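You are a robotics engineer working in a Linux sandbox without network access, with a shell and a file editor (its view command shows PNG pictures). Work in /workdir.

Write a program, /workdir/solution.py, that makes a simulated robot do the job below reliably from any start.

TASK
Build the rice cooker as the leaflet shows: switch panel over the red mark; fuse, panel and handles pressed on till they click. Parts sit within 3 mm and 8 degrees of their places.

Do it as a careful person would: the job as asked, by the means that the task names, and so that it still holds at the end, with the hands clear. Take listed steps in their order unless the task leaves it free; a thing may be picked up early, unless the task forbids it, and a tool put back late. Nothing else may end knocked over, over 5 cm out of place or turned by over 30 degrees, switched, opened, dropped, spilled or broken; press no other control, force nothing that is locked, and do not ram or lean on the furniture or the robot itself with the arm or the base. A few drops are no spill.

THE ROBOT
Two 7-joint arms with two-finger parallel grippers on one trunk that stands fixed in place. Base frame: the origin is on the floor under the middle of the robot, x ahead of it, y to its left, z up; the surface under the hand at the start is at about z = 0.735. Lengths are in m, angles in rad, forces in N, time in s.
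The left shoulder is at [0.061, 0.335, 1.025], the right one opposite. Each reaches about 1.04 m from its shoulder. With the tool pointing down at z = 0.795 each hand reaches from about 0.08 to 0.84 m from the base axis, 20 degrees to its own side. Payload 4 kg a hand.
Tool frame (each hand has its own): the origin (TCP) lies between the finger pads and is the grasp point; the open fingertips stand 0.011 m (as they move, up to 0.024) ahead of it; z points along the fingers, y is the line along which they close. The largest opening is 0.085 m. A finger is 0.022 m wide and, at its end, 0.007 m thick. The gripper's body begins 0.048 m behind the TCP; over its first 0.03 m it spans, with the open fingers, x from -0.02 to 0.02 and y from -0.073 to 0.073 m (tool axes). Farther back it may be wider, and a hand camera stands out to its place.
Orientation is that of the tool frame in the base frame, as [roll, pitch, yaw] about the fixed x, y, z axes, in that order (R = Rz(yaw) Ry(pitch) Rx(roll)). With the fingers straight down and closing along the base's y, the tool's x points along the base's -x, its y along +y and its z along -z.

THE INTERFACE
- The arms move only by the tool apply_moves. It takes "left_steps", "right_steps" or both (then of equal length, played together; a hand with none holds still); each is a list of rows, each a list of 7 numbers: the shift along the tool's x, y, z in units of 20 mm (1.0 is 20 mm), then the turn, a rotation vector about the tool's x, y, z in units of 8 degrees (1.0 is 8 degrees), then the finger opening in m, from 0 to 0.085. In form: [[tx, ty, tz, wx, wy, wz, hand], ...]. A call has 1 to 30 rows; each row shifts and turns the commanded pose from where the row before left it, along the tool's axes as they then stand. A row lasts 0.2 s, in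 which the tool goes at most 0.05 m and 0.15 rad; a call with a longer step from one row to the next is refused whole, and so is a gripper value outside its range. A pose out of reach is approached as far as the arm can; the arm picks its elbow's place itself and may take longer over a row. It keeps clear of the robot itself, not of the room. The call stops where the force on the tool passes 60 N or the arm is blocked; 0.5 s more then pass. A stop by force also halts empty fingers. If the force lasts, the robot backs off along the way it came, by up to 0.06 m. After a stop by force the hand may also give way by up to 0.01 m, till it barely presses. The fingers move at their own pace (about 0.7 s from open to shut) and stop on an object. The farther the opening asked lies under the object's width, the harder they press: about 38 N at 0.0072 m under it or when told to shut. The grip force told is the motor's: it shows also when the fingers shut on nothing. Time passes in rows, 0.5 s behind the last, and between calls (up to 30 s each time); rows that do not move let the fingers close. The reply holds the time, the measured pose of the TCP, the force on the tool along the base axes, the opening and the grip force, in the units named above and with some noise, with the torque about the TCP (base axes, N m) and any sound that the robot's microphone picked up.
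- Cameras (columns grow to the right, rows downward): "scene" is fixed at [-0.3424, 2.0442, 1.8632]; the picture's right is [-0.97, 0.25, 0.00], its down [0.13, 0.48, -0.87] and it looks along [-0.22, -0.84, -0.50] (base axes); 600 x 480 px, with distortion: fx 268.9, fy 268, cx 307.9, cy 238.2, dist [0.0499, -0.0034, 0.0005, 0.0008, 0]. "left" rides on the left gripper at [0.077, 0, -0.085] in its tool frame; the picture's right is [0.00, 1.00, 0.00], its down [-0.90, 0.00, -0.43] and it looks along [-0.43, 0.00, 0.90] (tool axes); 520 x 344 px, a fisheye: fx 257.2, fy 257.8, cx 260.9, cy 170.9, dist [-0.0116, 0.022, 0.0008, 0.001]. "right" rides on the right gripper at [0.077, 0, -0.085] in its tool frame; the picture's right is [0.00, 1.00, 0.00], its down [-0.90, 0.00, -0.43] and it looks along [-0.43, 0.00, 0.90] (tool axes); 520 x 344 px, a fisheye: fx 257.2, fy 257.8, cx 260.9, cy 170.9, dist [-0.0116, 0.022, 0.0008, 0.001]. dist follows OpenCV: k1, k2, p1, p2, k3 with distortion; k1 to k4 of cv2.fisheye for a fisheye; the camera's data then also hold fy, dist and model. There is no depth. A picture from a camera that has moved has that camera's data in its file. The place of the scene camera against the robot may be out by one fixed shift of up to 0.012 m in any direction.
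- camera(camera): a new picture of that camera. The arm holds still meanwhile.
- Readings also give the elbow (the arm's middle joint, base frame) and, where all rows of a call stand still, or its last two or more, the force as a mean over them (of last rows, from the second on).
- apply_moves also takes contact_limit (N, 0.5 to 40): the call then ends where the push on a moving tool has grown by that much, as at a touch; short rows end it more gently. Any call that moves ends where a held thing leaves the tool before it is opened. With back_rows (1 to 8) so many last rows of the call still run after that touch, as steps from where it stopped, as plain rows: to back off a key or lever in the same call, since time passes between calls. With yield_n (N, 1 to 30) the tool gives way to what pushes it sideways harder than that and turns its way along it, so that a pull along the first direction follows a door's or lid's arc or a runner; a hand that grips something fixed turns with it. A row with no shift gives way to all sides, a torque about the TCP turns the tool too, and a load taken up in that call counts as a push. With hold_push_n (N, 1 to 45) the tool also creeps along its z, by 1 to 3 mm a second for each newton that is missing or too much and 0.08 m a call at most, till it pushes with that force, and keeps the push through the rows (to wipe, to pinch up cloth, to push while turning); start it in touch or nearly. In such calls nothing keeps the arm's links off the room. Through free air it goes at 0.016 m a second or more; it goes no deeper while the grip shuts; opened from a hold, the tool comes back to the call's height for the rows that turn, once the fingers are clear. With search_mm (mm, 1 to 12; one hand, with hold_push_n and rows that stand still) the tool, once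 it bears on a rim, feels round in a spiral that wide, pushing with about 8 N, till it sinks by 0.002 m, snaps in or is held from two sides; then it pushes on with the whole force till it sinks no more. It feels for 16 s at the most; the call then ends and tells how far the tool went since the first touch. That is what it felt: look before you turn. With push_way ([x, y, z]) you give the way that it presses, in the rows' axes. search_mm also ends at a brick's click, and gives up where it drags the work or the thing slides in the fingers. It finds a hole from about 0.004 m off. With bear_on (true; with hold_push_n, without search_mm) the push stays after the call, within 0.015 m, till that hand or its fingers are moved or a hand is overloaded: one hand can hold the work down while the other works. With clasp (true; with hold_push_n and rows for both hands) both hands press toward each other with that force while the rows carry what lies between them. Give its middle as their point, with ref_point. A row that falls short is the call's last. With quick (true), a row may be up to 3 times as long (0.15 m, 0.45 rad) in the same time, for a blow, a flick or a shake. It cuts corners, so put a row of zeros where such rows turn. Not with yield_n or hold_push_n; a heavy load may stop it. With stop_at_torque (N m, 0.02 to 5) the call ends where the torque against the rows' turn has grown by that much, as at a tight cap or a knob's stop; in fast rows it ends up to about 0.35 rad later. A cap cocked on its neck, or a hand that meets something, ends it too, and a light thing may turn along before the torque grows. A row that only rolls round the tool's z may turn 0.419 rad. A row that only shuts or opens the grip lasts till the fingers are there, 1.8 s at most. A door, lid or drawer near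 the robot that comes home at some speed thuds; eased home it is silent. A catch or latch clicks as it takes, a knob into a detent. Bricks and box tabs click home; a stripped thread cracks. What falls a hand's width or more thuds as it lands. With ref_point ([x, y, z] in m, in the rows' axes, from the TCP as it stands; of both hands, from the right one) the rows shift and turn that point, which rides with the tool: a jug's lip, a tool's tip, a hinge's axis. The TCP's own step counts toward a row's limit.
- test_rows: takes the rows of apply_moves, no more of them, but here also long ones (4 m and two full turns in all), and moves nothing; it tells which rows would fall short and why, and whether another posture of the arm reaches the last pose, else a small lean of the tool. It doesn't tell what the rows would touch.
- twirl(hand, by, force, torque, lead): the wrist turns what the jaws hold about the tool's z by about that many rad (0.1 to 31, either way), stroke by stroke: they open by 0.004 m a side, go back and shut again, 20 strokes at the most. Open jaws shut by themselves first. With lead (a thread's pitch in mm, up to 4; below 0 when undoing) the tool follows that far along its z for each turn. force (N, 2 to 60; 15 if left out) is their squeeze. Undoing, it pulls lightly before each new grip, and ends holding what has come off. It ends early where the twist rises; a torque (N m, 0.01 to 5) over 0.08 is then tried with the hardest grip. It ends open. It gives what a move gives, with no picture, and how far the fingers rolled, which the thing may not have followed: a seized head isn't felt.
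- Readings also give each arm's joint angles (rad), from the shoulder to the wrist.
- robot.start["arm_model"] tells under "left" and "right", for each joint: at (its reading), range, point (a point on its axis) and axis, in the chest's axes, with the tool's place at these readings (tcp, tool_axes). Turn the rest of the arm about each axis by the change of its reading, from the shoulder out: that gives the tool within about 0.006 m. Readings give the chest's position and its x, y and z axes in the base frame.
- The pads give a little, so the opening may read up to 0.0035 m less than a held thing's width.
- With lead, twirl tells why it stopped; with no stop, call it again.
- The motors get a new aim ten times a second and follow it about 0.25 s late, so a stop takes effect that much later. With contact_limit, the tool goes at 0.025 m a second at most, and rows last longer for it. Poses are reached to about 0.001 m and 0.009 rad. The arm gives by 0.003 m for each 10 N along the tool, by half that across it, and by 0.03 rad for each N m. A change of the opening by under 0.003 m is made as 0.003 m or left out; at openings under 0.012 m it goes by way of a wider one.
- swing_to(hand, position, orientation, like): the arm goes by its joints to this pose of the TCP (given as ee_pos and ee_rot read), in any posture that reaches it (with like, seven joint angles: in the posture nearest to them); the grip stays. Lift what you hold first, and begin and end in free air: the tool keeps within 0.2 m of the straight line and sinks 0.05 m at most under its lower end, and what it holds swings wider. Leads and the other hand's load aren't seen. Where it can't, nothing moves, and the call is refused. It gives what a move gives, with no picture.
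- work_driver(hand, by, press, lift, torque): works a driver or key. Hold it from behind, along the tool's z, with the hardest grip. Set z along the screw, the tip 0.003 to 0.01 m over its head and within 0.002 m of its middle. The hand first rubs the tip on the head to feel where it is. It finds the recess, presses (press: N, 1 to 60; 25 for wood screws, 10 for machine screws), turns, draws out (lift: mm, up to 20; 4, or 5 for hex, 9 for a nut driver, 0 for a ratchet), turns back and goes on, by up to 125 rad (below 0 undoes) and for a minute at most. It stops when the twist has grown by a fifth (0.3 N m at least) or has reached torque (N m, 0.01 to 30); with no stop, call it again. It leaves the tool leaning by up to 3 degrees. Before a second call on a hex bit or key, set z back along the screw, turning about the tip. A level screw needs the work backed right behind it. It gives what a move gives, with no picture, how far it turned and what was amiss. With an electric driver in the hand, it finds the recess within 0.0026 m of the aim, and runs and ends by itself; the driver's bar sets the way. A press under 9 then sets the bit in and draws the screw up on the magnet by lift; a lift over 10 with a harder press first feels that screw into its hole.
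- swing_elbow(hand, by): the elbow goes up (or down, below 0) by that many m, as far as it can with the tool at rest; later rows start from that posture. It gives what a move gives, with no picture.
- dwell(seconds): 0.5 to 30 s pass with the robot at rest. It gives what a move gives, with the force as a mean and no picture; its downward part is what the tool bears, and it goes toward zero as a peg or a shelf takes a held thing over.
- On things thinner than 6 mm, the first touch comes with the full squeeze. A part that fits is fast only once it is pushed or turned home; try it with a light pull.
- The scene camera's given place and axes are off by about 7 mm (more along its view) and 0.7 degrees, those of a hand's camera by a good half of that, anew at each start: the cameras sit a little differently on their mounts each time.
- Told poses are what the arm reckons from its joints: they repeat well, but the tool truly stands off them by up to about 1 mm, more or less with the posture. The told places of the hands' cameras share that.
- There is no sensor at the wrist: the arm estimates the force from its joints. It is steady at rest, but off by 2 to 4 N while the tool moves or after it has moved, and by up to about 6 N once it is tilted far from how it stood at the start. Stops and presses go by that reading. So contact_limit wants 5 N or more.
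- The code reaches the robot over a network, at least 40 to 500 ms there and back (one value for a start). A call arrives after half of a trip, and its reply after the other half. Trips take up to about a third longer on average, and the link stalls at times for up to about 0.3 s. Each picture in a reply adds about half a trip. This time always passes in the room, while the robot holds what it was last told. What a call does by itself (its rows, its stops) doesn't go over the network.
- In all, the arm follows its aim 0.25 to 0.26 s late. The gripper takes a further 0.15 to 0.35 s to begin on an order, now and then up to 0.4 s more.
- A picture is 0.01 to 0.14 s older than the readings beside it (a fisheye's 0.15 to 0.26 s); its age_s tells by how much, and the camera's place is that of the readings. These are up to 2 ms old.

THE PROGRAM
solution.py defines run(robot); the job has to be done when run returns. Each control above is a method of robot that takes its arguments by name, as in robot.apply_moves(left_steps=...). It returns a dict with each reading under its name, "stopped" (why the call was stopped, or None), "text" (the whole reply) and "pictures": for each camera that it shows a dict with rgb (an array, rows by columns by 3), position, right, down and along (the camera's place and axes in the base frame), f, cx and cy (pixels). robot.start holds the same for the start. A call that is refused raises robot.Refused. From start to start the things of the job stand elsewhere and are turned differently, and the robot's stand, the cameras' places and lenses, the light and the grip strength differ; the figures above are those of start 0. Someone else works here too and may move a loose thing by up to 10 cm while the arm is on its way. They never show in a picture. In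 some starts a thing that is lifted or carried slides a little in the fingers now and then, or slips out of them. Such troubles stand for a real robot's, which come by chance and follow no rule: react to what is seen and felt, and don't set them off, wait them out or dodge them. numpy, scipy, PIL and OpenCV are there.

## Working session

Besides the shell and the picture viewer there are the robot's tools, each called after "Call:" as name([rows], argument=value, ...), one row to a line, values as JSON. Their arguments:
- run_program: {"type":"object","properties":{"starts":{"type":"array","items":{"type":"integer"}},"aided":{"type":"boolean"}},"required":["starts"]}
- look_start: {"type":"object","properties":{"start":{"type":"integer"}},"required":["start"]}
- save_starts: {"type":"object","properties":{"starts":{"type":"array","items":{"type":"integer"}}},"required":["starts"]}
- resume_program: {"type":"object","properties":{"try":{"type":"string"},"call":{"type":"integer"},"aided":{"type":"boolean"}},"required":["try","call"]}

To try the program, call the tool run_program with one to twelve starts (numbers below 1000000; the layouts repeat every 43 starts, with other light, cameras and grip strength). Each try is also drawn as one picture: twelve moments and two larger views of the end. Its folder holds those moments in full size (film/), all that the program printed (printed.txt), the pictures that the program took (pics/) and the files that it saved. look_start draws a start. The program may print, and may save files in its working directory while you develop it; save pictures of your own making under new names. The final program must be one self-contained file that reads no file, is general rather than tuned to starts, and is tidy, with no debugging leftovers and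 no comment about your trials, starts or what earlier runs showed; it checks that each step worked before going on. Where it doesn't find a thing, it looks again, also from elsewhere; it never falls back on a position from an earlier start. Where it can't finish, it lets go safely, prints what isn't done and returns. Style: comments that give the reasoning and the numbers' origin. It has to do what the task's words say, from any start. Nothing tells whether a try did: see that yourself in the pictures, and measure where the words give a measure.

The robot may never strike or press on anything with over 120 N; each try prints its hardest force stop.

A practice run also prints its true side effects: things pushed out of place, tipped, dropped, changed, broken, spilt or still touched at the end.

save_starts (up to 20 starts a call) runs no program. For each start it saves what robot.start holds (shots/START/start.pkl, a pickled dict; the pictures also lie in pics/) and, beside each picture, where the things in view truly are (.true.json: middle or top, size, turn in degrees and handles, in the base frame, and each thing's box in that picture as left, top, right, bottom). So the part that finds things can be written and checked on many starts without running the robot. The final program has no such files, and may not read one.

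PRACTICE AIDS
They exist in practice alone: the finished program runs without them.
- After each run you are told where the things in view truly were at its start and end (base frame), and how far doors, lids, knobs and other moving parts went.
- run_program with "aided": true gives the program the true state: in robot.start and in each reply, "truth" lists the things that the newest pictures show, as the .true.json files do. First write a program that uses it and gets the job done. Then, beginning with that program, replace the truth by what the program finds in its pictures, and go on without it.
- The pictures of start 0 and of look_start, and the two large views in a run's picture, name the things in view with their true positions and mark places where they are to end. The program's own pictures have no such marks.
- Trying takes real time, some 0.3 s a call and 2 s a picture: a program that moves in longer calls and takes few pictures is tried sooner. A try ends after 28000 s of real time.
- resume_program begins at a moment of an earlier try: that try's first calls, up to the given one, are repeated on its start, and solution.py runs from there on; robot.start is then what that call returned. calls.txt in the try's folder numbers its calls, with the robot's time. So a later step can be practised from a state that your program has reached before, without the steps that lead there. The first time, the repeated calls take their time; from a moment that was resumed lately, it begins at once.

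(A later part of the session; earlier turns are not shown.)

```bash
cd /workdir && cat src/p3_arm.py src/p4_plan.py
```

```text
# ---------------------------------------------------------------- arms

OPEN = 85 * MM
STRETCH = 0.725         # shoulder to wrist: 10 mm short of a straight arm
FOLDED = 0.315          # the same with the elbow 0.2 rad short of its limit
PACE, TURNING = 45 * MM, 0.14                 # a row may take 50 mm and 0.15 rad
TOUCH = 6               # N: the least contact that the arm tells from its own motion
FINGERS_DOWN = np.diag([-1.0, 1, -1])


def tool_axes(heading, lean=(0, 0, 0)):
    """Fingers down with the camera facing along the heading, then leant by a level turn."""
    return turn(lean) @ turn(heading * Z) @ FINGERS_DOWN


def heading_and_lean(pose):
    hinge = np.cross(-Z, pose[:3, 2])
    lean = unit(hinge) * np.arctan2(np.linalg.norm(hinge), -pose[2, 2])
    level = turn(-lean) @ pose[:3, :3] @ FINGERS_DOWN
    return np.arctan2(level[1, 0], level[0, 0]), lean


def glide(start, end, laps=0, pace=PACE):
    """Poses, one a row, on the straight line; laps adds whole turns to the shortest turn."""
    (heading, lean), (last_heading, last_lean) = heading_and_lean(start), heading_and_lean(end)
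    swing = (last_heading - heading + np.pi) % (2 * np.pi) - np.pi + 2 * np.pi * laps
    shift, tip = end[:3, 3] - start[:3, 3], last_lean - lean
    count = 1 + int(max(np.linalg.norm(shift) / pace, (abs(swing) + np.linalg.norm(tip)) / TURNING))
    return [frame(start[:3, 3] + share * shift, tool_axes(heading + share * swing, lean + share * tip))
            for share in np.arange(1, count + 1) / count]


class Chain:
    """The joints of one arm, from the robot's own model of it."""

    def __init__(self, model, chest):
        self.zero, self.limits = np.array(model["at"]), np.array(model["range"])
        self.axes = unit(np.array(model["axis"]) @ chest[:3, :3].T)
        self.points = carry(chest, np.array(model["point"]))
        self.tool = chest @ frame(
            model["tcp"], Rotation.from_matrix(np.transpose(model["tool_axes"])).as_matrix())
        self.shoulder = self.points[1]
        self.upper_arm, self.forearm = np.linalg.norm(self.points[[3, 5]] - self.points[[1, 3]], axis=1)
        # A straight wrist loses a way of turning, so it keeps to the side that it is bent to.
        self.limits[5, int(self.zero[5] < 0)] = 0

    def forward(self, angles):
        """The tool's pose, and a point and the direction of each joint's axis."""
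        rotation, shift, points, axes = np.eye(3), np.zeros(3), [], []
        for axis, point, change in zip(self.axes, self.points, angles - self.zero):
            points.append(rotation @ point + shift)
            axes.append(rotation @ axis)
            rotation = rotation @ turn(axis * change)
            shift = points[-1] - rotation @ point
        return frame(shift, rotation) @ self.tool, np.array(points), np.array(axes)

    def follow(self, angles, poses, spare):
        """The joint angles and elbow places on the way through these poses, or None where a
        joint gets nearer to its limit than spare. Like the robot, it moves the joints least."""
        least = np.minimum(self.limits[:, 0] + spare, angles - 0.01)
        most = np.maximum(self.limits[:, 1] - spare, angles + 0.01)
        elbows = []
        for pose in poses:
            for _ in range(2):
                tool, points, axes = self.forward(angles)
                miss = np.r_[pose[:3, 3] - tool[:3, 3],
                             cv2.Rodrigues(pose[:3, :3] @ tool[:3, :3].T)[0][:, 0]]
                rates = np.c_[np.cross(axes, tool[:3, 3] - points), axes]
                angles = angles + rates @ np.linalg.solve(rates.T @ rates + 1e-4 * np.eye(6), miss)
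            if np.any(angles < least) or np.any(angles > most):
                return None
            elbows.append(points[3])
        return angles, np.array(elbows)

    def wrist(self, poses):
        """The way from the shoulder to the wrist."""
        return poses[..., :3, 3] - WRIST * poses[..., :3, 2] - self.shoulder

    def leeway(self, poses):
        """How far the arm, elbow up, is from too straight or too folded at each of these poses.
        The wrist's bend has to lie between 0.3 and 1.85 rad; a radian of it counts as 0.15 m."""
        along, length = unit(self.wrist(poses)), np.linalg.norm(self.wrist(poses), axis=-1)
        droop = np.arccos(np.clip((self.forearm ** 2 + length ** 2 - self.upper_arm ** 2)
                                  / (2 * self.forearm * length), -1, 1))[..., None]
        forearm = np.cos(droop) * along - np.sin(droop) * unit(Z - along * along[..., 2:])
        bend = np.arccos(np.clip((forearm * poses[..., :3, 2]).sum(-1), -1, 1))
        return np.min([STRETCH - length, length - FOLDED, 0.15 * (bend - 0.3), 0.15 * (1.85 - bend)], axis=0)

    def drawn_in(self, pose):
        """The pose, shifted level toward the shoulder as far as is needed to reach it."""
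        out = self.wrist(pose)
        excess = np.linalg.norm(out[:2]) - np.sqrt(max(STRETCH ** 2 - out[2] ** 2, 0))
        return frame(-max(excess, 0) * unit(out * (1, 1, 0))) @ pose


class Hand:
    """One arm with its gripper and camera."""

    def __init__(self, robot, side):
        self.robot, self.side, self.eye = robot, side, Eye()
        start = robot.start
        self.chain = Chain(start["arm_model"][side],
                           frame(start["chest position"], np.transpose(start["chest axes"])))
        # What it carries, that thing's pose in the tool, its width there, and where it was taken.
        self.load = self.hold = self.width = self.origin = None
        self.clicked = False
        self.read(start)
        self.aim, self.asked = self.pose, OPEN
        self.shot = Shot(start["pictures"][side], self.eye, OPEN)

    def read(self, reply):
        def own(name):
            return np.array(reply[f"{self.side}_{name}"])

        self.pose = frame(own("ee_pos"), Rotation.from_euler("xyz", own("ee_rot")).as_matrix())
        self.angles, self.opening, self.stopped = own("joint angles"), float(own("opening")), reply["stopped"]
        self.clicked |= any(sound in reply.get("heard", "") for sound in ("snap", "click"))
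        if self.load:
            self.load.pose = self.pose @ self.hold

    def _send(self, poses, **options):
        """One call that goes through the poses, one a row."""
        rows = []
        for before, after in zip([self.aim] + poses, poses):
            step = inverse(before) @ after
            rows.append([*(step[:3, 3] / (20 * MM)).tolist(),
                         *(turn_vector(step[:3, :3]) / (8 * DEG)).tolist(), float(self.asked)])
        self.read(self.robot.apply_moves(**{f"{self.side}_steps": rows}, **options))
        self.aim = self.pose if self.stopped else poses[-1]

    def play(self, poses):
        """Go through the poses in free air."""
        for first in range(0, len(poses), 30):
            self._send(poses[first:first + 30])
            if self.stopped:
                raise Trouble(f"the {self.side} hand was {self.stopped}")
            # Rows count from the commanded pose, which the arm trails by up to 0.5 mm. So the
            # aim is kept by reckoning, and only drawn toward the readings.
            trail = self.pose[:3, 3] - self.aim[:3, 3]
            trust = 1 if np.linalg.norm(trail) > 1.5 * MM else 0.25
            twist = turn_vector(self.pose[:3, :3] @ self.aim[:3, :3].T)
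            self.aim = nudged(self.aim, trust * np.r_[trail, twist], np.eye(3), self.aim[:3, 3])

    def ease_to(self, pose, pace=8 * MM):
        """A slow straight move with two rows of rest, that ends within 0.3 mm."""
        self.play(glide(self.aim, pose, pace=pace) + [pose, pose])

    def sink_to(self, height, pace):
        """Go straight down to this height, or to the first touch; it ends without pressing."""
        line = self.aim
        poses = glide(line, raised(line, height - line[2, 3]), pace=pace)
        for first in range(0, len(poses), 30):
            self._send(poses[first:first + 30], contact_limit=TOUCH)
            if self.stopped:
                self.aim = raised(line, self.pose[2, 3] - line[2, 3])
                return
        if self.pose[2, 3] > height + MM:
            self._send([raised(self.aim, self.pose[2, 3] - height - 0.5 * MM)])

    def push(self, force, **search):
        """Press straight down with this force for some seconds; the push ends with the call."""
        self._send([self.aim] * 8, hold_push_n=force, push_way=(-self.aim[2, :3]).tolist(), **search)
        self.aim = self.pose

    def grip(self, opening):
        self.asked = np.clip(opening, 0, OPEN)
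        self._send([self.aim] * 2)

    def lift_elbow(self):
        """The elbow creeps sideways from move to move; at its highest it is clear of the wall."""
        elbow, wrist = self.chain.forward(self.angles)[1][[3, 5]] - self.chain.shoulder
        if abs(elbow @ unit(np.cross(wrist, Z))) > 60 * MM:
            self.read(self.robot.swing_elbow(hand=self.side, by=0.2))
            self.aim = self.pose

    def look(self):
        self.shot = Shot(self.robot.camera(camera=self.side)["pictures"][self.side], self.eye, self.opening)
        return self.shot


# ---------------------------------------------------------------- ways through the room

WIDE_BERTH = 18 * MM    # kept from everything on the way over the bench
SPARE = 0.2             # rad that a plan leaves each joint short of its limit
OVER_ALL = 140 * MM     # the tool point's height at which the fingers clear the shell by as much


class Bench:
    """All that is known to stand on and around the bench."""

    def __init__(self, hands):
        self.hands, self.mat, self.furniture, self.things = hands, None, [], []

    def furnish(self, mat):
        self.mat = mat
        self.furniture = [Thing(WALL, mat), Thing(NEXT_PLACE, mat), Thing(LEAFLET, mat @ LEAFLET_ON_MAT)]

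    def besides(self, *things):
        return [thing for thing in self.things if thing not in things]

    def above(self, x, y, z, heading):
        """A pose of the tool over the mat; from its middle in mm, heading in degrees."""
        return self.mat @ frame(np.array([x, y, z]) * MM, tool_axes(heading * DEG))

    def home(self, hand):
        """Where a hand waits while the other one works: aside, but far enough out that the
        upper arm does not stand upright, where the shoulder's joints line up."""
        return self.above(-200, 520, 170, -90) if hand.side == "left" else self.above(-225, -250, 170, 90)

    def gap(self, hand, poses, balls, ignore=None):
        """The least distance (up to 30 mm) of these balls, riding on the tool, from anything."""
        poses = np.array(poses)
        points = (balls[:, :3] @ poses[:, :3, :3].transpose(0, 2, 1) + poses[:, None, :3, 3]).reshape(-1, 3)
        radii = np.tile(balls[:, 3], len(poses))
        idle = [Thing(IDLE_HAND, frame(self.home(other)[:3, 3])) for other in self.hands if other is not hand]
        least = min(30 * MM, (points[:, 2] - radii).min() - BENCH_Z)
        for thing in self.besides(ignore) + self.furniture + idle:
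            local = carry(inverse(thing.pose), points)
            near = np.maximum(thing.kind.low - local, local - thing.kind.high).max(1) - radii < least
            if near.any():
                # Parts may stand close to the wall, which is drawn 10 mm too near: it needs less berth.
                least = min(least, (thing.distance(points[near]) - radii[near]).min() * (6 if thing.kind is WALL else 1))
        return least

    def follow(self, hand, angles, poses, spare):
        """The joint angles after these poses, or None if a joint or the wall is in the way."""
        if np.linalg.norm(hand.chain.wrist(np.array(poses)), axis=1).max() > STRETCH + 3 * MM:
            return None
        result = hand.chain.follow(angles, poses, spare)
        if result and self.furniture[0].distance(result[1]).min() > 70 * MM:
            return result[0]
        return None

    def way(self, hand, start, angles, goal, opening, load=None, hold=None, spare=SPARE):
        """Legs (up, over, down) as low as is safe, and the joint angles at their end; or None."""
        balls = hand_balls(opening)
        if load:
            balls = np.vstack([balls, np.c_[carry(hold, load.kind.skin), np.zeros(len(load.kind.skin))]])

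        def clear(first, last, laps, margin):
            return self.gap(hand, [first] + glide(first, last, laps, 12 * MM), balls, load) >= margin

        tight = min(0.5 * MM, self.gap(hand, [start, goal], balls, load) - 0.5 * MM)
        # A load is carried low, where a slip does least harm. An empty hand goes over the tallest
        # part, since someone may have moved it.
        lowest = min(start[2, 3], goal[2, 3]) if load else BENCH_Z + OVER_ALL
        for laps in (0, 1, -1):
            if self.follow(hand, angles, [*map(hand.chain.drawn_in, glide(start, goal, laps))], spare) is None:
                continue
            for level in np.arange(lowest, BENCH_Z + 0.36, 15 * MM):
                first, last = (hand.chain.drawn_in(raised(pose, max(level - pose[2, 3], 0)))
                               for pose in (start, goal))
                if not (clear(first, last, laps, WIDE_BERTH) and clear(start, first, 0, tight)
                        and clear(last, goal, 0, tight)):
                    continue
                legs = [glide(start, first), [*map(hand.chain.drawn_in, glide(first, last, laps))],
                        glide(last, goal)]
                legs = [leg for leg, before in zip(legs, (start, first, last))
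                        if not np.allclose(leg[-1], before, atol=1e-4)]
                end = self.follow(hand, angles, sum(legs, [start]), spare)
                if end is not None:
                    return legs, end
        return None


# ---------------------------------------------------------------- choosing hand and grip

ROOMY = 1.5             # the crowding of a hand that has 3.5 mm of room
HOVER = 45 * MM         # from this far above its grip the hand looks at a part once more
Grip = namedtuple("Grip", "pose width opening cost")      # pose: the tool's, in the part's frame
Move = namedtuple("Move", "thing hand grip goal")
TURNED = [np.eye(3), ON_SIDE, ON_SIDE.T, ON_SIDE @ ON_SIDE]       # the rests that a part is turned to


def up_of(pose):
    """Which of its own axes points up."""
    return tuple(np.round(pose[2, :3]))


def level_grips(kind, pinch, up):
    """Fingertip places, tool axes and costs for lifting a part and setting it down as it is.
    The hand leans only about the line along which the fingers close, so the pads stay flat."""
    heights = kind.skin @ up
    for y, lean in itertools.product((pinch.direction, -pinch.direction), (0, 7, -7, 14, -14, 21, -21, 28, -28)):
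        z = -np.cos(lean * DEG) * up - np.sin(lean * DEG) * np.cross(y, up)
        # The leaning pad's lower corner goes as deep as the bite allows.
        lowest = max(heights.max() - kind.bite, heights.min() + 1.5 * MM)
        depth = heights.max() - lowest - PAD * abs(np.sin(lean * DEG))
        if depth > 2.5 * MM:
            # The pad's middle line crosses the pinch half way down the gripped stretch.
            crossing = pinch.point + (heights.max() - depth / 2 - pinch.point @ up) * up
            yield crossing - z * depth / 2 / (z @ up), y, z, pinch.cost + abs(lean) / 20


def tipping_grips(kind, pinch, up, up_after):
    """The same for a quarter turn: the hand leans by about half of it at either end."""
    for y, lean in itertools.product((pinch.direction, -pinch.direction), (35, 40, 45, 50, 55)):
        z = -np.cos(lean * DEG) * up - np.sin(lean * DEG) * up_after
        lowest = [max((kind.skin @ axis).max() - 25 * MM, (kind.skin @ axis).min() + 1.5 * MM)
                  + PAD * abs(np.cross(y, z) @ axis) for axis in (up, up_after)]
        yield np.linalg.solve([up, up_after, y], [*lowest, pinch.point @ y]), y, z, 0


@cache
def grips(kind, up, up_after):
    """The grips for lifting a part with one of its axes up and setting it down with the same
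    or the next one up."""
    up, up_after, found = np.array(up), np.array(up_after), []
    for pinch in kind.pinches:
        slant = max(abs(pinch.direction @ up), abs(pinch.direction @ up_after))
        if pinch.cost and abs((pinch.point - kind.middle) @ up) > 4.5 * MM:
            continue
        if slant < 0.1 and up @ up_after > 0.5:
            options = level_grips(kind, pinch, up)
        elif slant < 0.1 and up @ up_after > -0.5 and not pinch.cost:
            options = tipping_grips(kind, pinch, up, up_after)
        elif kind is POT and up @ Z > 0.5 < up_after @ Z:
            z = unit(np.cross(pinch.direction, np.cross(pinch.direction, Z)))
            options = [(pinch.point, side * pinch.direction, z, 0) for side in (1, -1)]
        else:
            continue
        opening = min(pinch.width + kind.spare, OPEN)
        balls = hand_balls(opening)
        for tip, y, z, cost in options:
            pose = frame(tip - tip_ahead(pinch.width) * z, np.array([np.cross(y, z), y, z]).T)
            if (kind.distance(carry(pose, balls[:, :3])) - balls[:, 3]).min() > 1 * MM:
                found.append(Grip(pose, pinch.width, opening, cost))
    return found


@contextmanager
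def supposing(thing, pose):
    """For planning: the thing stands at this pose meanwhile."""
    before, thing.pose = thing.pose, pose
    try:
        yield
    finally:
        thing.pose = before


class Planner:
    def __init__(self, bench):
        self.bench = bench

    def crowding(self, hand, thing, pose, opening):
        """The cost of bringing the fingers straight down to this pose: nil with 8 mm of room."""
        balls = hand_balls(opening)
        if self.bench.gap(hand, [pose], balls, thing) < 0.5 * MM:
            return np.inf
        gap = self.bench.gap(hand, [raised(pose, h * MM) for h in (6, 14, 24, 34, 45, 60, 80)], balls, thing)
        return np.inf if gap < 1.5 * MM else max(8 * MM - gap, 0) / (3 * MM)

    def strain(self, hand, poses, hover):
        """The cost of the arm's posture over each of these poses: nil with 40 mm of leeway."""
        leeway = np.minimum(hand.chain.leeway(poses), hand.chain.leeway(raised(poses, hover)))
        return np.where(leeway > 4 * MM, np.maximum(1 - leeway / (40 * MM), 0), np.inf)

    def liftable(self, thing, crowded=np.inf):
        """Whether a hand gets at the thing where it lies, less crowded than that."""
        up = up_of(thing.pose)
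        return any(self.strain(hand, thing.pose @ grip.pose, HOVER) < np.inf
                   and self.crowding(hand, thing, thing.pose @ grip.pose, grip.opening) < crowded
                   for grip in grips(thing.kind, up, up) for hand in self.bench.hands)

    def visit(self, hand, start, angles, end, hover, *held):
        """The joint angles after going over this pose, down to it and up again; or None."""
        above = raised(end, hover)
        way = self.bench.way(hand, start, angles, above, *held)
        return way and self.bench.follow(hand, way[1], glide(above, end) + glide(end, above), SPARE)

    def moves(self, thing, goals, hover=HOVER, extra=0):
        """The moves that bring the thing to one of the goals in one grip: the best for each goal,
        the cheapest first. Room and joints are checked only for those that come to the top.
        The goals have the same side up; extra is what each costs of itself."""
        options = grips(thing.kind, up_of(thing.pose), up_of(goals[0]))
        if not options:
            return
        picks = thing.pose @ np.array([grip.pose for grip in options])
        puts = np.array(goals)[:, None] @ np.array([grip.pose for grip in options])
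        swings = np.array([apart(thing.pose, goal)[1] for goal in goals])
        queue = []
        for side, hand in enumerate(self.bench.hands):
            costs = ((0.2 * swings + extra)[:, None] + self.strain(hand, puts, hover) + self.strain(hand, picks, HOVER)
                     + [grip.cost + 0.1 * apart(hand.aim, pick)[1] for grip, pick in zip(options, picks)])
            queue += [(costs[goal, grip], False, side, goal, grip) for goal, grip in np.argwhere(costs < np.inf)]
        heapq.heapify(queue)

        @cache
        def pick_crowding(hand, grip):
            return self.crowding(hand, thing, picks[grip], options[grip].opening)

        @cache
        def lifted(hand, grip):
            return self.visit(hand, hand.aim, hand.angles, picks[grip], HOVER, options[grip].opening)

        done, failures = set(), 0
        while queue and failures < 40:
            cost, checked, side, goal, grip = heapq.heappop(queue)
            hand, put, width = self.bench.hands[side], puts[goal, grip], options[grip].width
            if goal in done or pick_crowding(hand, grip) == np.inf:
                continue
            if not checked:
                cost += pick_crowding(hand, grip) + self.crowding(hand, thing, put, width + thing.kind.release)
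                if cost < np.inf:
                    heapq.heappush(queue, (cost, True, side, goal, grip))
            elif lifted(hand, grip) is not None:
                angles = self.visit(hand, raised(picks[grip], HOVER), lifted(hand, grip), put, hover,
                                    width, thing, inverse(options[grip].pose))
                if angles is not None and self.bench.way(hand, raised(put, hover), angles, self.bench.home(hand), width):
                    done.add(goal)
                    yield Move(thing, hand, options[grip], goals[goal])
                else:
                    failures += 1

    def free_spots(self, thing):
        """Places on the bench with room around them, best where both hands reach well."""
        grid = np.array(list(itertools.product(range(-260, 121, 20), range(-280, 301, 20), [10]))) * MM
        places = carry(self.bench.mat, grid)
        # The hands need 70 mm around the base for their work.
        room = np.min([np.linalg.norm((places - other.middle)[:, :2], axis=1) - other.kind.high[0]
                       - (70 * MM if other.kind is BASE and thing.kind in LARGE else 0)
                       if other.kind in LARGE else other.distance(places)
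                       for other in self.bench.besides(thing) + self.bench.furniture], axis=0)
        room -= thing.kind.high[0] if thing.kind in LARGE else thing.kind.reach
        far = np.max([np.linalg.norm(places - hand.chain.shoulder, axis=1) for hand in self.bench.hands], axis=0)
        worth = np.minimum(room, 70 * MM) - 0.15 * far - 0.1 * np.linalg.norm(places - thing.middle, axis=1)
        spots = []
        for index in np.argsort(-worth):
            if room[index] > 12 * MM and all(np.linalg.norm(places[index, :2] - spot) > 70 * MM for spot in spots):
                spots.append(places[index, :2])
        return spots[:8]

    def set_downs(self, thing, rest):
        """Moves that lay the thing on a free spot, resting as given."""
        headings = np.arange(0, 360, 30) * DEG
        goals = [resting(thing.kind, *spot, heading, rest) for spot in self.free_spots(thing) for heading in headings]
        return self.moves(thing, goals, extra=0.7 * (np.arange(len(goals)) // len(headings))) if goals else iter(())

    def chain(self, thing, seats, hover, shifts):
        """The first move of a chain that seats the thing: quarter turns until it is the right way
        up, with so many plain shifts among them, and then the move to the seat. Or None."""
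        def turns_left(axes):
            return min(round(1 - axes[2, :3] @ seat[2, :3]) for seat in seats)

        start = thing.pose
        if turns_left(start) == 0 and shifts == 0:
            return next(self.moves(thing, [seat for seat in seats if up_of(seat) == up_of(start)], hover), None)
        options = [(rest, shifts) for rest in TURNED if turns_left(rest) == turns_left(start) - 1]
        if shifts:
            options.insert(0, (start[:3, :3], shifts - 1))
        for rest, shifts_left in options:
            for move in itertools.islice(self.set_downs(thing, rest), 14):
                with supposing(thing, move.goal):
                    if self.chain(thing, seats, hover, shifts_left):
                        return move
        return None

    def clearing(self, thing):
        """A move that takes a loose neighbour out of the way of a thing that is hemmed in."""
        loose = [other for other in self.bench.besides(thing) if other.host is None and other.kind is not BASE]
        for other in sorted(loose, key=lambda other: other.distance(thing.middle[None])[0])[:4]:
            with supposing(other, raised(other.pose, -1)):
                if not self.liftable(thing):
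                    continue
            for move in itertools.islice(self.set_downs(other, other.pose[:3, :3]), 40):
                with supposing(other, move.goal):
                    if self.liftable(thing, ROOMY):
                        return move
        return None

    def next_move(self, thing, seats, hover):
        liftable = self.liftable(thing)
        for shifts in range(3 if liftable else 0):
            move = self.chain(thing, seats, hover, shifts)
            if move:
                return move
        move = None if liftable else self.clearing(thing)
        if move is None:
            raise Trouble(f"no grip brings the {thing.kind.name} to its seat")
        return move
```

```bash
cd /workdir && cat src/p5_job.py
```

```text
# ---------------------------------------------------------------- the job

class Step:
    """A part's seat in the frame of its host, from how far above it is lined up, and how far it
    has to slide down by itself because the fingers cannot follow (all in mm)."""

    def __init__(self, kind, host, x=0, y=0, z=0, degrees=0, hover=28, drop=0, clicks=False):
        self.kind, self.host, self.clicks = kind, host, clicks
        self.seat = frame(np.array([x, y, z]) * MM, turn(degrees * DEG * Z))
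        self.hover, self.drop = hover * MM, drop * MM


# The order of the leaflet.
STEPS = [
    *[Step(POST, BASE, *pin, 8) for pin in PIN_CIRCLE],
    Step(FUSE, BASE, *SOCKET, 8, clicks=True),
    Step(LEVER, BASE, z=8, hover=32),
    Step(SPRING, BASE, z=16),
    Step(PLATE, BASE, z=19.7),
    Step(SENSOR, BASE, z=28, drop=5),
    Step(SHELL, BASE, z=16, hover=40),
    *[Step(HANDLE, SHELL, side * SIDE_BLADE, 0, SIDE_LEDGE + 2.3, 90, clicks=True) for side in (1, -1)],
    Step(PANEL, SHELL, 0, -FRONT_BLADE, FRONT_LEDGE + 2, hover=32, clicks=True),
    Step(POT, SHELL, z=23, hover=90, drop=6),
    Step(LID, SHELL, z=105, hover=45),
]

# Where the right hand looks from (x and y from the mat's middle in mm, heading in degrees);
# the left hand does so in mirror image. Every part shows in three or more pictures of a round.
LOOKOUTS = [[(-140, -195, 90), (10, 5, 90), (-70, -45, 180), (10, -175, 270)],
            [(-200, -100, 140), (-40, -230, 170), (70, -90, 225), (-150, -20, 250)]]
GIVE = 0.9 * MM                               # of the pads, while they press a part on something
HOME = 4.2 * MM     # the arm backs off a touch by up to 3 mm; the shallowest seat is 6 mm deep
# Where a part is tried next if it stays on the rim of its seat, in mm along the tool's x and y.
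TRIALS = [(0, 0), (0, 0), (-1.3, 0), (1.3, 0), (0, 1.2), (0, -1.2)]
# The task allows 3 mm. The pot has no guide, and the lid goes with it, so it is held to less.
SEATED, CENTRED = 2.6 * MM, 1.8 * MM
TRIES = 7                                     # for each step


def nearest_seat(thing, step, host):
    """Of the poses in which the thing sits right, the one nearest to its own; in the host's frame."""
    return min((step.seat @ alike for alike in step.kind.alike),
               key=lambda seat: apart(host.pose @ seat, thing.pose)[1])


class Job:
    def __init__(self, robot):
        self.left, self.right = self.hands = [Hand(robot, side) for side in ("left", "right")]
        self.bench = Bench(self.hands)
        self.planner = Planner(self.bench)
        self.rounds = 0

    def all(self, kind):
        return [thing for thing in self.bench.things if thing.kind is kind]

    def the(self, kind):
        if not self.all(kind):
            raise Trouble(f"the {kind.name} is not in sight")
        return self.all(kind)[0]

    def around(self, thing):
        return self.bench.besides(thing) + self.bench.furniture

    def steps_left(self):
        return [step for step in STEPS if not any(thing.step is step for thing in self.bench.things)]

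    # ------------------------------------------------------------ getting about

    def travel(self, hand, goal):
        # Near a joint's limit the robot can still help itself with its elbow.
        for spare in (SPARE, 0.05, -0.3):
            way = self.bench.way(hand, hand.aim, hand.angles, goal, max(hand.asked, hand.opening),
                                 hand.load, hand.hold, spare)
            if way:
                break
        else:
            raise Trouble(f"the {hand.side} hand has no clear way")
        for leg in way[0]:
            hand.play(leg)

    def park(self, hand):
        if apart(hand.aim, self.bench.home(hand))[0] > 10 * MM:
            self.travel(hand, self.bench.home(hand))

    def use(self, hand):
        """Only one hand is over the work at a time."""
        self.park(self.left if hand is self.right else self.right)

    def approach(self, hand, goal, opening):
        """Bring an empty hand down to the goal, after a look from above, and take a picture."""
        self.use(hand)
        hand.asked = opening
        self.travel(hand, hand.chain.drawn_in(raised(goal, max(BENCH_Z + OVER_ALL - goal[2, 3], 0))))
        self.check_loose_things(hand.look())
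        self.travel(hand, goal)
        hand.play([hand.aim] * 2)
        return hand.look()

    # ------------------------------------------------------------ looking over the bench

    def find_bench(self):
        """The blue mat tells where the work lies; the hands rise until they see enough of it."""
        for _ in range(3):
            mat = find_mat([hand.shot for hand in self.hands])
            if mat is not None:
                return self.bench.furnish(mat)
            for hand in self.hands:
                hand.ease_to(hand.chain.drawn_in(raised(hand.aim, 60 * MM)))
                hand.look()
        raise Trouble("the work mat is not in sight")

    def look_around(self):
        shots = []
        for hand, side in ((self.right, 1), (self.left, -1)):
            self.use(hand)
            hand.lift_elbow()
            hand.asked = OPEN
            for x, y, heading in LOOKOUTS[self.rounds % len(LOOKOUTS)]:
                self.travel(hand, hand.chain.drawn_in(self.bench.above(x, side * y, 240, side * heading)))
                shots.append(hand.look())
        self.rounds += 1
        return shots

    def take_stock(self):
        """Look over the whole bench: forget what is no longer in its place, find what is missing.
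        While something stays missing, more pictures are taken from elsewhere."""
        bench, shots = self.bench, []
        if not bench.furniture:
            self.find_bench()
            shots = [hand.shot for hand in self.hands]
        for _ in LOOKOUTS:
            shots += self.look_around()
            if not bench.things:
                pads = [find_pads(hand.eye, shots) for hand in self.hands]
                for kind in LARGE:
                    bench.things += candidates(kind, 1, bench.mat, shots, self.around(None))
                calibrate(bench.things, shots, bench.furniture, pads)
                bench.furnish(find_mat(shots))
            bench.things = [thing for thing in bench.things if thing.host or self.still_there(thing, shots)]
            for kind in COUNTS:
                self.search(kind, shots)
            if len(bench.things) == sum(COUNTS.values()):
                return

    def still_there(self, thing, shots):
        if any(other.host is thing for other in self.bench.things):
            return True
        shots = nearest(shots, thing, 5)
        fit = settle(thing, shots, self.around(thing), 3 * MM, 3 * DEG)
        print("   still", thing.kind.name, np.round(fit, 2))  #dev
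        return borne_out(thing, fit, shots, self.around(thing))

    def search(self, kind, shots):
        """Find the parts of this kind that are missing."""
        missing, others, shares = COUNTS[kind] - len(self.all(kind)), self.around(None), {}
        if not missing:
            return
        for thing in candidates(kind, missing + 1, self.bench.mat, shots, others):
            if kind in LARGE:
                find_heading(thing, shots, others)
            shares[thing] = settle(thing, nearest(shots, thing, 5), others, 3 * MM).share
        for thing in sorted(shares, key=shares.get, reverse=True):
            if (len(self.all(kind)) < COUNTS[kind] and shares[thing] > CONVINCING
                    and not any(collide(thing, other) for other in self.bench.things)):
                self.bench.things.append(thing)
                found_note(thing, shares[thing])  #dev

    def check_loose_things(self, shot):
        """Someone may have moved a part into the hand's way; it is then missing from its place."""
        seen = []  #dev
        for thing in self.bench.things:
            points = carry(thing.pose, thing.kind.core)
            if (thing.host is None and np.linalg.norm(thing.middle - shot.place) < 0.25 + 2 * thing.kind.reach
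                    and shot.shows(points, self.around(thing)).mean() > (0.4 if thing.kind in LARGE else 0.9)):
                with supposing(thing, thing.pose):
                    fit = refine([thing], [shot], self.around(thing), ON_BENCH / 2)
                seen.append(f"{thing.kind.name.split()[-1]} {fit.share:.2f}/{fit.count}")  #dev
                if fit.count > 30 and fit.share < CONVINCING / 2:
                    raise Trouble(f"the {thing.kind.name} is not where it was")
        print("  check", ", ".join(x for x in seen if float(x.split()[1][:4]) < 0.6), f"({len(seen)})")  #dev

    # ------------------------------------------------------------ looking closely

    def look_at(self, thing, normal):
        """A picture of the thing's face with this normal, as close and as square as can be; or None."""
        points = carry(thing.pose, thing.kind.skin)
        points = points[points @ normal > (points @ normal).max() - 2 * MM]
        views = [(unit(np.r_[polar(1, bearing), slope]), bearing * DEG, distance * MM + thing.kind.reach)
                 for bearing in range(0, 360, 20) for slope in (0.85, 1.4) for distance in (115, 145, 180, 230)]
        hands = sorted(self.hands, key=lambda hand: np.linalg.norm(hand.aim[:3, 3] - thing.middle))
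        for out, bearing, distance in sorted(views, key=lambda view: -view[0] @ normal / view[2]):
            for hand, twist, lean in itertools.product(hands, (0, 45, -45, 85, -85), (15, 0)):
                axes = tool_axes(bearing + twist * DEG, lean * DEG * unit(np.cross(Z, out)))
                tool = frame(thing.middle + distance * out - axes @ CAMERA, axes)
                if (out @ normal > 0.45 and hand.chain.leeway(tool) > 0
                        and hand.shot.imagined_at(tool, OPEN).shows(points, self.around(thing)).mean() > 0.95
                        and self.bench.gap(hand, [tool], hand_balls(OPEN)) > 10 * MM
                        and self.bench.way(hand, hand.aim, hand.angles, tool, OPEN)):
                    return self.approach(hand, tool, OPEN)
        return None

    def read_faces(self, thing):
        """Look at a block from the sides that may bear its marks until it is clear how it lies.
        If it stays unclear, the likelier pose stands, and it is read again after its next move."""
        normals = [side * thing.pose[:3, :3] @ mark.normal for mark in thing.kind.marks for side in (1, -1)]
        sightings = []
        for normal in sorted(normals, key=lambda normal: (abs(normal[2]) > 0.5, normal[0])):
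            shot = None if thing.faces_known else self.look_at(thing, normal)
            if shot:
                self.locate(thing, shot)
                sightings.append((shot, thing.middle))
                thing.faces_known = read_faces(thing, sightings, self.around(thing)) > 0.5
                print("  faces", thing.faces_known, faces_truth(thing))  #dev

    def locate(self, thing, shot):
        """Fit a loose thing to a close picture."""
        before, others = thing.pose, self.around(thing)
        fit = settle(thing, [shot], others, 8 * MM, 8 * DEG)
        if apart(thing.pose, before)[0] > 5 * MM:         # the best fit may lie farther on
            fit = settle(thing, [shot], others, 12 * MM, 20 * DEG)
        note("loose", thing, fit, before, shot)  #dev
        if not borne_out(thing, fit, [shot], others):
            thing.pose = before
            raise Trouble(f"the {thing.kind.name} is not where it was")

    def refit_host(self, host, shot):
        """Fit the part that takes the next one; it slides easily on the mat."""
        before, shifts = host.pose, np.arange(-12, 12.1, 1.2) * MM
        fit = refit(host, shot, self.around(host), np.r_[2 * MM, 2 * MM, 0, 0, 0, 1 * DEG],
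                    {0: shifts, 1: shifts, 5: np.arange(-6, 7, 1.5) * DEG})
        note("host", host, fit, before, shot)  #dev
        if fit.count < 60:                                # the load hides it
            host.pose = before
        elif fit.share < CONVINCING:
            host.pose = before
            raise Trouble(f"the {host.kind.name} is not where it was")

    def refit_load(self, hand, shot):
        """A large load may have swung or slid in its grip. A small one is mostly hidden by the
        fingers, but they centre it."""
        thing, axes = hand.load, shot.tool[:3, :3]
        before = thing.pose = shot.tool @ hand.hold
        if thing.kind not in LARGE:
            note("load", thing, refine([thing], [shot], self.around(thing), np.r_[0, 0.7 * MM, 0, 0, 0, 0.7 * DEG], axes, reaches=(3, 2, 1.5)), before, shot, axes)  #dev
            thing.pose = before  #dev
            return
        spans = {2: np.arange(-2, 11) * MM, 4: np.arange(-9, 10, 3) * DEG,
                 5: [0] if thing.kind.round else np.arange(-10, 11, 2) * DEG}
        doubt = np.r_[1.5 * MM, 1 * MM, 1.5 * MM, 2 * DEG, 2 * DEG, 1 * DEG]
        fit = refit(thing, shot, self.around(thing), doubt, spans, axes)
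        note("load", thing, fit, before, shot, axes)  #dev
        if fit.share < CONVINCING:
            thing.pose = before
            raise Trouble(f"the {thing.kind.name} is not in the fingers as it was taken")
        hand.hold = inverse(shot.tool) @ thing.pose

    def slide(self, hand, shot):
        """How far the load seems to have slid down between the pads."""
        thing, held = hand.load, shot.tool @ hand.hold
        with supposing(thing, held):
            sweep(thing, [shot], self.around(thing), {2: np.arange(0, -10, -1) * MM})
            print("  slide", round((held[2, 3] - thing.pose[2, 3]) / MM))  #dev
            return held[2, 3] - thing.pose[2, 3]

    def sits(self, thing, host, seat, shot):
        """Whether the picture shows the thing in its seat. Seen at a slant, a part that has stayed
        too high seems shifted as well. The spring's coils never give a clean outline."""
        self.refit_host(host, shot)
        thing.pose = host.pose @ seat
        doubt = np.r_[2 * MM, 2 * MM, 0, 0, 0, 0 if thing.kind.round else 3 * DEG]
        shifts = np.arange(-6, 6.1, 1.2) * MM
        fit = refit(thing, shot, self.around(thing), doubt, {0: shifts, 1: shifts})
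        note("seat", thing, fit, host.pose @ seat, shot)  #dev
        off, twist = apart(thing.pose, host.pose @ seat)
        return (fit.share > (CONVINCING if thing.kind is SPRING else CERTAIN)
                and off < (CENTRED if thing.kind is POT else SEATED) and twist < 6 * DEG)

    # ------------------------------------------------------------ taking and giving

    def take(self, move):
        thing, hand, grip = move.thing, move.hand, move.grip
        self.locate(thing, self.approach(hand, raised(thing.pose @ grip.pose, HOVER), grip.opening))
        pick = thing.pose @ grip.pose
        if self.bench.gap(hand, [pick], hand_balls(grip.opening), thing) < -2 * MM:
            raise Trouble(f"the {thing.kind.name} lies too near its neighbour for this grip")
        hand.ease_to(raised(pick, 30 * MM))
        hand.sink_to(pick[2, 3], 3 * MM)
        if hand.stopped:
            raise Trouble(f"the fingers met something over the {thing.kind.name}")
        hand.grip(grip.width - 8 * MM)
        if abs(hand.opening - grip.width) > 3 * MM:
            raise Trouble(f"the fingers did not close on the {thing.kind.name}")
        hand.load, hand.hold = thing, inverse(hand.pose) @ raised(thing.pose, GIVE)
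        hand.width, hand.origin = grip.width, thing.pose
        hand.ease_to(raised(pick, 20 * MM), 4 * MM)
        self.refit_load(hand, hand.look())

    def let_go(self, hand):
        thing, hand.load = hand.load, None
        hand.grip(hand.opening + thing.kind.release)
        closing = hand.aim[:3, 1]                         # the fingers rise along their pads
        hand.ease_to(frame(HOVER * unit(Z - closing * closing[2])) @ hand.aim)
        if self.bench.gap(hand, [hand.aim], hand_balls(OPEN), thing) > 5 * MM:
            hand.grip(OPEN)

    def lower(self, hand, goal):
        """Lower the load slowly, so that the parts' chamfers have time to guide it.
        Returns how far it stays above the goal."""
        height = (goal @ inverse(hand.hold))[2, 3]
        hand.sink_to(height - GIVE, 1.1 * MM)
        print("  lower", round((hand.pose[2, 3] - height) / MM, 1), bool(hand.stopped))  #dev
        return hand.pose[2, 3] - height

    def set_down(self, hand, goal):
        thing = hand.load
        self.travel(hand, raised(goal @ inverse(hand.hold), HOVER))
        hand.play([hand.aim] * 2)
        self.refit_load(hand, hand.look())
        hand.ease_to(raised(goal @ inverse(hand.hold), 14 * MM))
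        self.lower(hand, goal)
        self.let_go(hand)
        thing.pose = goal
        self.locate(thing, hand.look())

    def shift(self, move):
        tell(move, False)  #dev
        self.take(move)
        self.set_down(move.hand, move.goal)

    def insert(self, hand, step, host, seat):
        """Line the load up over its seat and lower it until it is home."""
        def goal():
            pose = raised(host.pose @ seat, step.drop)
            if step.kind is not POT:
                return pose
            # Let go level, the pot would swing about the fingers and land up to 4 mm toward them.
            # So its far side is first stood on the plate's rim, 133 mm from the fingers.
            out = unit((pose @ inverse(hand.hold) - pose)[:3, 3] * (1, 1, 0))
            tilt = np.cross(out, Z) * step.drop / (133 * MM)
            return nudged(pose, np.r_[0, 0, 0, tilt], np.eye(3), pose[:3, 3] + 73 * MM * out)

        def over_seat(height):
            return raised(goal() @ inverse(hand.hold), height)

        self.travel(hand, over_seat(step.hover))
        hand.clicked = False
        for count, trial in enumerate(TRIALS):
            hand.ease_to(over_seat(step.hover))
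            shot = hand.look()
            self.refit_load(hand, shot)
            self.refit_host(host, shot)
            slide = self.slide(hand, shot) if count else 0
            aside = hand.aim[:3, :2] @ trial * (MM, MM, 0)
            hand.ease_to(frame(aside) @ over_seat(step.hover - 4 * MM))
            if self.lower(hand, goal()) < HOME + slide or hand.clicked:
                return
            hand.ease_to(raised(hand.aim, 10 * MM), 3 * MM)
        raise Trouble(f"the {step.kind.name} does not go into its seat")

    def press_home(self, hand):
        """Press ever harder until it clicks; such catches take up to 30 N."""
        for force in (14, 18, 22, 27, 32, 38):
            if not hand.clicked:
                hand.push(force)
                print("  push", force, hand.clicked)  #dev
        if not hand.clicked:
            raise Trouble(f"the {hand.load.kind.name} does not click")

    def seat(self, move, step, host):
        tell(move, True)  #dev
        thing, hand = move.thing, move.hand
        seat = inverse(host.pose) @ raised(move.goal, -step.drop)
        if step.kind is LID:                              # once in the hand, it hides the shell
            self.refit_host(host, self.approach(hand, raised(move.goal @ move.grip.pose, HOVER), move.grip.opening))
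        self.take(move)
        self.insert(hand, step, host, seat)
        if step.clicks:
            self.press_home(hand)
        self.let_go(hand)
        thing.pose = host.pose @ seat
        return step.clicks or self.sits(thing, host, seat, hand.look())

    def centre_pot(self, pot, seat):
        """In the shell the pot cannot be gripped: the shut fingers push it by its inner wall,
        32 mm under the rim, so that it slides and does not tip."""
        way = unit((seat - pot.pose)[:3, 3] * (1, 1, 0))
        reach = POT_TUBE.bore - PAD - 0.9 * MM            # the fingers' corners touch first
        end = seat[:3, 3] + reach * way + (POT.high[2] - 32 * MM + tip_ahead(0)) * Z
        for hand, about in itertools.product((self.right, self.left), (np.pi, 0)):
            start = frame(end - 10 * MM * way, tool_axes(np.arctan2(way[1], way[0]) + about))
            if self.planner.visit(hand, hand.aim, hand.angles, start, HOVER, 0) is not None:
                self.locate(pot, self.approach(hand, raised(start, HOVER), 0))
                hand.sink_to(start[2, 3], 3 * MM)
                if not hand.stopped:
                    hand.ease_to(frame(10 * MM * way) @ start, 1.5 * MM)
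                    hand.ease_to(start)
                hand.ease_to(raised(start, HOVER))
                return
        raise Trouble("the inner pot is off centre and out of reach")

    # ------------------------------------------------------------ the steps

    def make_way_for_shell(self, seat):
        """The shell in its seat may bar the way to a handle or the panel: fetch those forward now."""
        for thing in self.all(HANDLE) + self.all(PANEL):
            self.read_faces(thing)
            for _ in range(3):
                with supposing(self.the(SHELL), seat):
                    if self.planner.liftable(thing, ROOMY):
                        break
                move = next(self.planner.set_downs(thing, thing.pose[:3, :3]), None) or self.planner.clearing(thing)
                if move:
                    self.shift(move)

    def mount(self, step):
        host = self.the(step.host)
        if step.kind is SHELL:
            self.make_way_for_shell(host.pose @ step.seat)
        loose = [thing for thing in self.all(step.kind) if thing.host is None]
        if not loose:
            raise Trouble(f"the {step.kind.name} is not in sight")
        thing = min(loose, key=lambda thing: np.linalg.norm(thing.middle - carry(host.pose, step.seat[:3, 3])))
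        for _ in range(8):
            snapshot(self, step)  #dev
            if self.advance(thing, step, host):
                thing.host, thing.step = host, step
                thing.pose = host.pose @ nearest_seat(thing, step, host)
                return
        raise Trouble(f"the {thing.kind.name} cannot be brought into position")

    def advance(self, thing, step, host):
        """Do the next thing that brings a part to its seat. Returns whether it is there."""
        for hand in self.hands:
            hand.lift_elbow()
        seat = nearest_seat(thing, step, host)
        if apart(thing.pose, host.pose @ seat)[0] < 8 * MM and not step.clicks:
            shot = self.look_at(thing, Z)                 # a second opinion, from elsewhere
            if shot and self.sits(thing, host, seat, shot):
                return True
            if step.kind is POT:
                self.centre_pot(thing, host.pose @ seat)
                return False
        self.read_faces(thing)
        seats = [raised(host.pose @ step.seat @ alike, step.drop) for alike in step.kind.alike]
        move = self.planner.next_move(thing, seats, step.hover)
        if any(move.goal is seat for seat in seats):
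            return self.seat(move, step, host)
        self.shift(move)
        return False

    def stand_clear(self, hand):
        """After a mishap: put back what the hand still holds, let go, and rise straight up."""
        thing = hand.load
        if thing and hand.opening > hand.width - 3 * MM:
            put = hand.origin @ inverse(hand.hold)
            self.travel(hand, raised(put, HOVER))
            hand.sink_to(put[2, 3] - 3 * MM, 2 * MM)
            self.let_go(hand)
            thing.pose = hand.origin
        elif thing:
            self.bench.things.remove(thing)
            hand.load = None
        elif hand.opening > hand.asked + MM:              # the fingers are shut on something
            hand.grip(hand.opening + 6 * MM)
        if hand.aim[2, 3] < BENCH_Z + OVER_ALL:
            hand.ease_to(hand.chain.drawn_in(raised(hand.aim, HOVER)))

    def build(self, mishaps):
        """Work through the leaflet. After a mishap the bench is looked over anew."""
        troubles, sure = Counter(), bool(self.bench.things)
        while self.steps_left() and troubles[self.steps_left()[0]] < TRIES:
            step = self.steps_left()[0]
            try:
                if not sure:
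                    for hand in self.hands:
                        self.stand_clear(hand)
                    self.take_stock()
                    sure = True
                else:
                    self.mount(step)
            except mishaps as mishap:
                print(f"{mishap}; looking again")
                troubles[step] += 1
                sure = False

    def withdraw(self, mishaps):
        """Leave the work with empty hands, well clear of it."""
        for hand in self.hands:
            with suppress(*mishaps):
                self.stand_clear(hand)
            if hand.load:                                 # no way back: set it down right here
                with suppress(*mishaps):
                    hand.sink_to(BENCH_Z, 2 * MM)
                    self.let_go(hand)
        for hand in sorted(self.hands, key=lambda hand: -hand.aim[2, 3]) if self.bench.furniture else []:
            with suppress(*mishaps):
                self.park(hand)


def run(robot):
    job, mishaps = Job(robot), (Trouble, robot.Refused)
    job.build(mishaps)
    job.withdraw(mishaps)
    left = [step.kind.name for step in job.steps_left()]
    print("Not mounted: " + ", ".join(left) if left else "The rice cooker is built.")
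```

```bash
cd /workdir && cat src/dev.py; cat show.sh f.py; ls; ls runs | tail -30
```

```text
# ================================================================ development hooks (not in the final file)
import pickle, traceback, time
LOG = []
NOTES = []
NAMES = {'rice cooker base': BASE, 'ceramic post': POST, 'switch arm': LEVER, 'sensor spring': SPRING,
         'heating plate': PLATE, 'pot sensor': SENSOR, 'rice cooker shell': SHELL, 'inner pot': POT,
         'rice cooker lid': LID, 'thermal fuse': FUSE, 'switch panel': PANEL, 'side handle': HANDLE}


class Spy:
    def __init__(self, robot):
        self._robot, self.start, self.Refused = robot, robot.start, robot.Refused
        self.calls = 0
        self.last = robot.start
        self.now = robot.start.get("time_s", 0)
        self.truth = robot.start.get("truth") or []
        LOG.append(("start", {}, robot.start))

    def __getattr__(self, name):
        def call(**kw):
            reply = getattr(self._robot, name)(**kw)
            self.calls += 1
            self.last = reply
            self.now = reply.get("time_s", self.now)
            if name == "camera":
                self.truth = reply.get("truth") or []
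            LOG.append((name, kw, reply))
            extra = {k: v for k, v in reply.items() if k not in KNOWN and not k.startswith(("left", "right", "chest", "stopped in"))}
            why = reply.get("stopped") or ""
            if why and "changed by as much" not in why:
                extra["open"] = reply.get("left_opening"), reply.get("right_opening")
            if "changed by as much as was asked" in why:
                why = ""
            if extra or why:
                print(f"    [{self.calls}] {name}", why, extra or "")
            return reply
        return call


KNOWN = {"stopped", "text", "time_s", "truth", "pictures", "taken"}


def against_truth(thing, axes=np.eye(3)):
    kind = thing.kind
    centre = carry(thing.pose, (kind.low + kind.high) / 2)
    same = [t for t in SPY.truth if NAMES.get(t["name"]) is kind]
    if not same:
        return ""
    t = min(same, key=lambda t: np.linalg.norm(t["centre"] - centre))
    return f"| t-e {np.round((t['centre'] - centre) @ axes / MM, 1)} tilt {t['tilt']}"


def faces_truth(thing):
    for t in SPY.truth:
        if NAMES.get(t["name"]) is thing.kind:
            axes = turn(t["yaw"] * DEG * Z) @ turn(t["tilt"] * DEG * X)
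            return f"z agree {axes[:, 2] @ thing.pose[:3, 2]:.1f} y agree {axes[:, 1] @ thing.pose[:3, 1]:.1f}"


def found_note(thing, share):
    if JOB.rounds > 1 or share < 0.6:
        print(f"  found {thing.kind.name} {share:.2f}", np.round(thing.middle / MM), np.round(thing.pose[2, :3]))


def note(tag, thing, fit, before, shot, axes=np.eye(3)):
    move = (thing.middle - carry(before, thing.kind.middle)) @ axes / MM
    twist = turn_vector(thing.pose[:3, :3] @ before[:3, :3].T) @ axes / DEG
    print(f"  [{SPY.calls}] {tag} {thing.kind.name.split()[-1]} {fit.share:.2f}/{fit.count} d{np.round(move, 1)} r{np.round(twist, 1)}",
          against_truth(thing, axes))
    NOTES.append((SPY.calls, tag, thing.kind.name, thing.pose, before, shot.eye.error,
                  [(t.kind.name, t.pose) for t in JOB.bench.things if t is not thing], shot.eye.gain, tuple(fit)))


def tell(move, final):
    thing = move.thing
    pick, put = thing.pose @ move.grip.pose, move.goal @ move.grip.pose
    (h0, l0), (h1, l1) = heading_and_lean(pick), heading_and_lean(put)
    print(f"[{SPY.calls}] t={SPY.now:.0f} {thing.kind.name} {'SEAT' if final else 'down'} {move.hand.side} w{move.grip.width / MM:.0f}",
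          np.round(thing.middle / MM), f"h{h0 / DEG:.0f} l{np.linalg.norm(l0) / DEG:.0f} ->", np.round(move.goal[:3, 3] / MM),
          f"h{h1 / DEG:.0f} l{np.linalg.norm(l1) / DEG:.0f}")


SNAPS = {}
RESUME = None


def snapshot(job, step):
    things = job.bench.things
    SNAPS[SPY.calls] = dict(
        step=[s is step for s in STEPS].index(True), mat=job.bench.mat, start={k: v for k, v in FIRST.items() if k != "truth"}, rounds=job.rounds,
        things=[(t.kind.name, t.pose, things.index(t.host) if t.host else None, STEPS.index(t.step) if t.step else None, t.faces_known) for t in things],
        hands=[(h.aim, h.asked, h.eye.error, h.eye.gain, h.pose, h.angles, h.opening) for h in job.hands])


def restore(robot, snap):
    global JOB, FIRST
    FIRST = robot.start = snap["start"]
    job = Job(robot)
    kinds = {k.name: k for k in COUNTS}
    job.bench.furnish(snap["mat"])
    job.rounds = snap["rounds"]
    job.bench.things[:] = [Thing(kinds[t[0]], t[1]) for t in snap["things"]]
    for kind in (BASE, SHELL, None):
      for thing, (_, pose, host, step, known) in zip(job.bench.things, snap["things"]):
        if kind in (None, thing.kind):
            thing.host = None if host is None else job.bench.things[host]
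            thing.pose, thing.step, thing.faces_known = pose, None if step is None else STEPS[step], known
    for h, values in zip(job.hands, snap["hands"]):
        h.aim, h.asked, h.eye.error, h.eye.gain, h.pose, h.angles, h.opening = values
    return job, STEPS[snap["step"]:]


def experiment(job, steps):
    job.build((Trouble,))
    job.withdraw((Trouble,))


_run = run
_init = Job.__init__


def _new_init(self, robot):
    global JOB
    JOB = self
    _init(self, robot)


Job.__init__ = _new_init


def run(robot):
    global SPY
    global FIRST
    SPY = Spy(robot)
    FIRST = robot.start
    np.set_printoptions(precision=4, suppress=True, linewidth=200)
    import builtins
    out = open("dev.txt", "w")
    real = builtins.print
    globals()["print"] = lambda *a, **k: (real(*a, **k, file=out), out.flush())
    try:
        if RESUME:
            SPY.calls = RESUME[1]
            experiment(*restore(SPY, pickle.load(open(f"/workdir/runs/{RESUME[0]}/snaps.pkl", "rb"))[RESUME[1]]))
        else:
            _run(SPY)
    except Exception:
        print(traceback.format_exc())
        real(traceback.format_exc()[-200:])
    real("end", SPY.calls, round(SPY.now), "left", len(JOB.steps_left()))
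    with open("log.pkl", "wb") as f:
        pickle.dump(LOG, f)
    with open("notes.pkl", "wb") as f:
        pickle.dump(NOTES, f)
    with open("snaps.pkl", "wb") as f:
        pickle.dump(SNAPS, f)
show () 
{ 
    awk -v a=$2 -v b=$3 '{ if (match($0,/\[[0-9]+\]/)) c=substr($0,RSTART+1,RLENGTH-2)+0; if (c>=a && c<=b) print }' runs/$1/dev.txt | grep -v -e '  check  (' -e still -e '    mark' | cut -c1-140
}
import sys,re,glob
# odd lines of a run's logs
for a in sys.argv[1:]:
  run,_,st=a.partition(':')
  for d in sorted(glob.glob(f'/workdir/runs/{int(run):03d}_start{st or "*"}')):
    print('=====',d.split('/')[-1]); head=None; tb=False
    for l in open(d+'/dev.txt'):
        l=l.rstrip(); show=False
        if l.startswith('['): head=l; continue
        if l.startswith('Traceback'): tb=True
        if tb:
            if l and not l.startswith(' ') and 'Traceback' not in l: print(l[:200])
            continue
        m=re.match(r'\s+\[\d+\] (\w+) (\w+) ([\d.]+)/(\d+) d\[([^\]]*)\] r\[([^\]]*)\]',l)
        if m:
            d3=[abs(float(x)) for x in m[5].split()]; r3=[abs(float(x)) for x in m[6].split()]
            show=float(m[3])<(.4 if m[2]=='spring' else .53) or int(m[4])<25 or max(d3)>(3.5 if m[1]=='loose' else 2.4 if m[1]!='seat' else 1.6) or max(r3)>4
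        elif l.startswith('  lower'): show=not -1.5<float(l.split()[1])<3.4
        elif l.startswith('  check'): show=bool(re.search(r' 0\.[0-3]',l))
        elif l.startswith('   still'): show=bool(re.search(r'\[ *0\.[0-4]',l))
        elif l.startswith('  push'): show=int(l.split()[1])>=27
        elif l.startswith("  faces"): show="z agree 1.0" not in l or "False" in l
        elif l.startswith('    mark') or "{'heard': 'snap'}" in l: show=False
        else: show=True
        if show:
            if head: print(head[:130]); head=None
            print(l[:230])
__pycache__
b.sh
build.py
cal.pkl
cal0.pkl
cal2.pkl
dl.py
f.py
fix_l0.npy
fix_r0.npy
geo.py
kin.py
lib.py
m1.py
m2.py
m3.py
m4.py
m5.py
meas.py
mont.py
mounts.pkl
pics
raw.py
runs
see.py
see2.py
shots
show.sh
solution.py
src
src_018b
start0
t1.py
t10.py
t11.py
t12.py
t13.py
t14.py
t15.py
t16.py
t17.py
t18.py
t19.py
t2.py
t20.py
t21.py
t22.py
t23.py
t24.py
t25.py
t26.py
t27.py
t28.py
t29.py
t3.py
t30.py
t31.py
t4.py
t5.py
t6.py
t7.py
t8.py
t9.py
tc.py
tf.py
tf2.py
tg.py
tm.py
tp.py
v
xlib.py
012_start0
013_start0
014_start0
015_start0
016_start0
016_start1
017_start1
017_start2
017_start3
017_start4
017_start5
017_start6
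018_start1
018_start10
018_start11
018_start12
018_start13
018_start2
018_start4
018_start7
018_start8
018_start9
019_start11
019_start12
019_start13
019_start14
019_start15
019_start2
019_start7
019_start9
```

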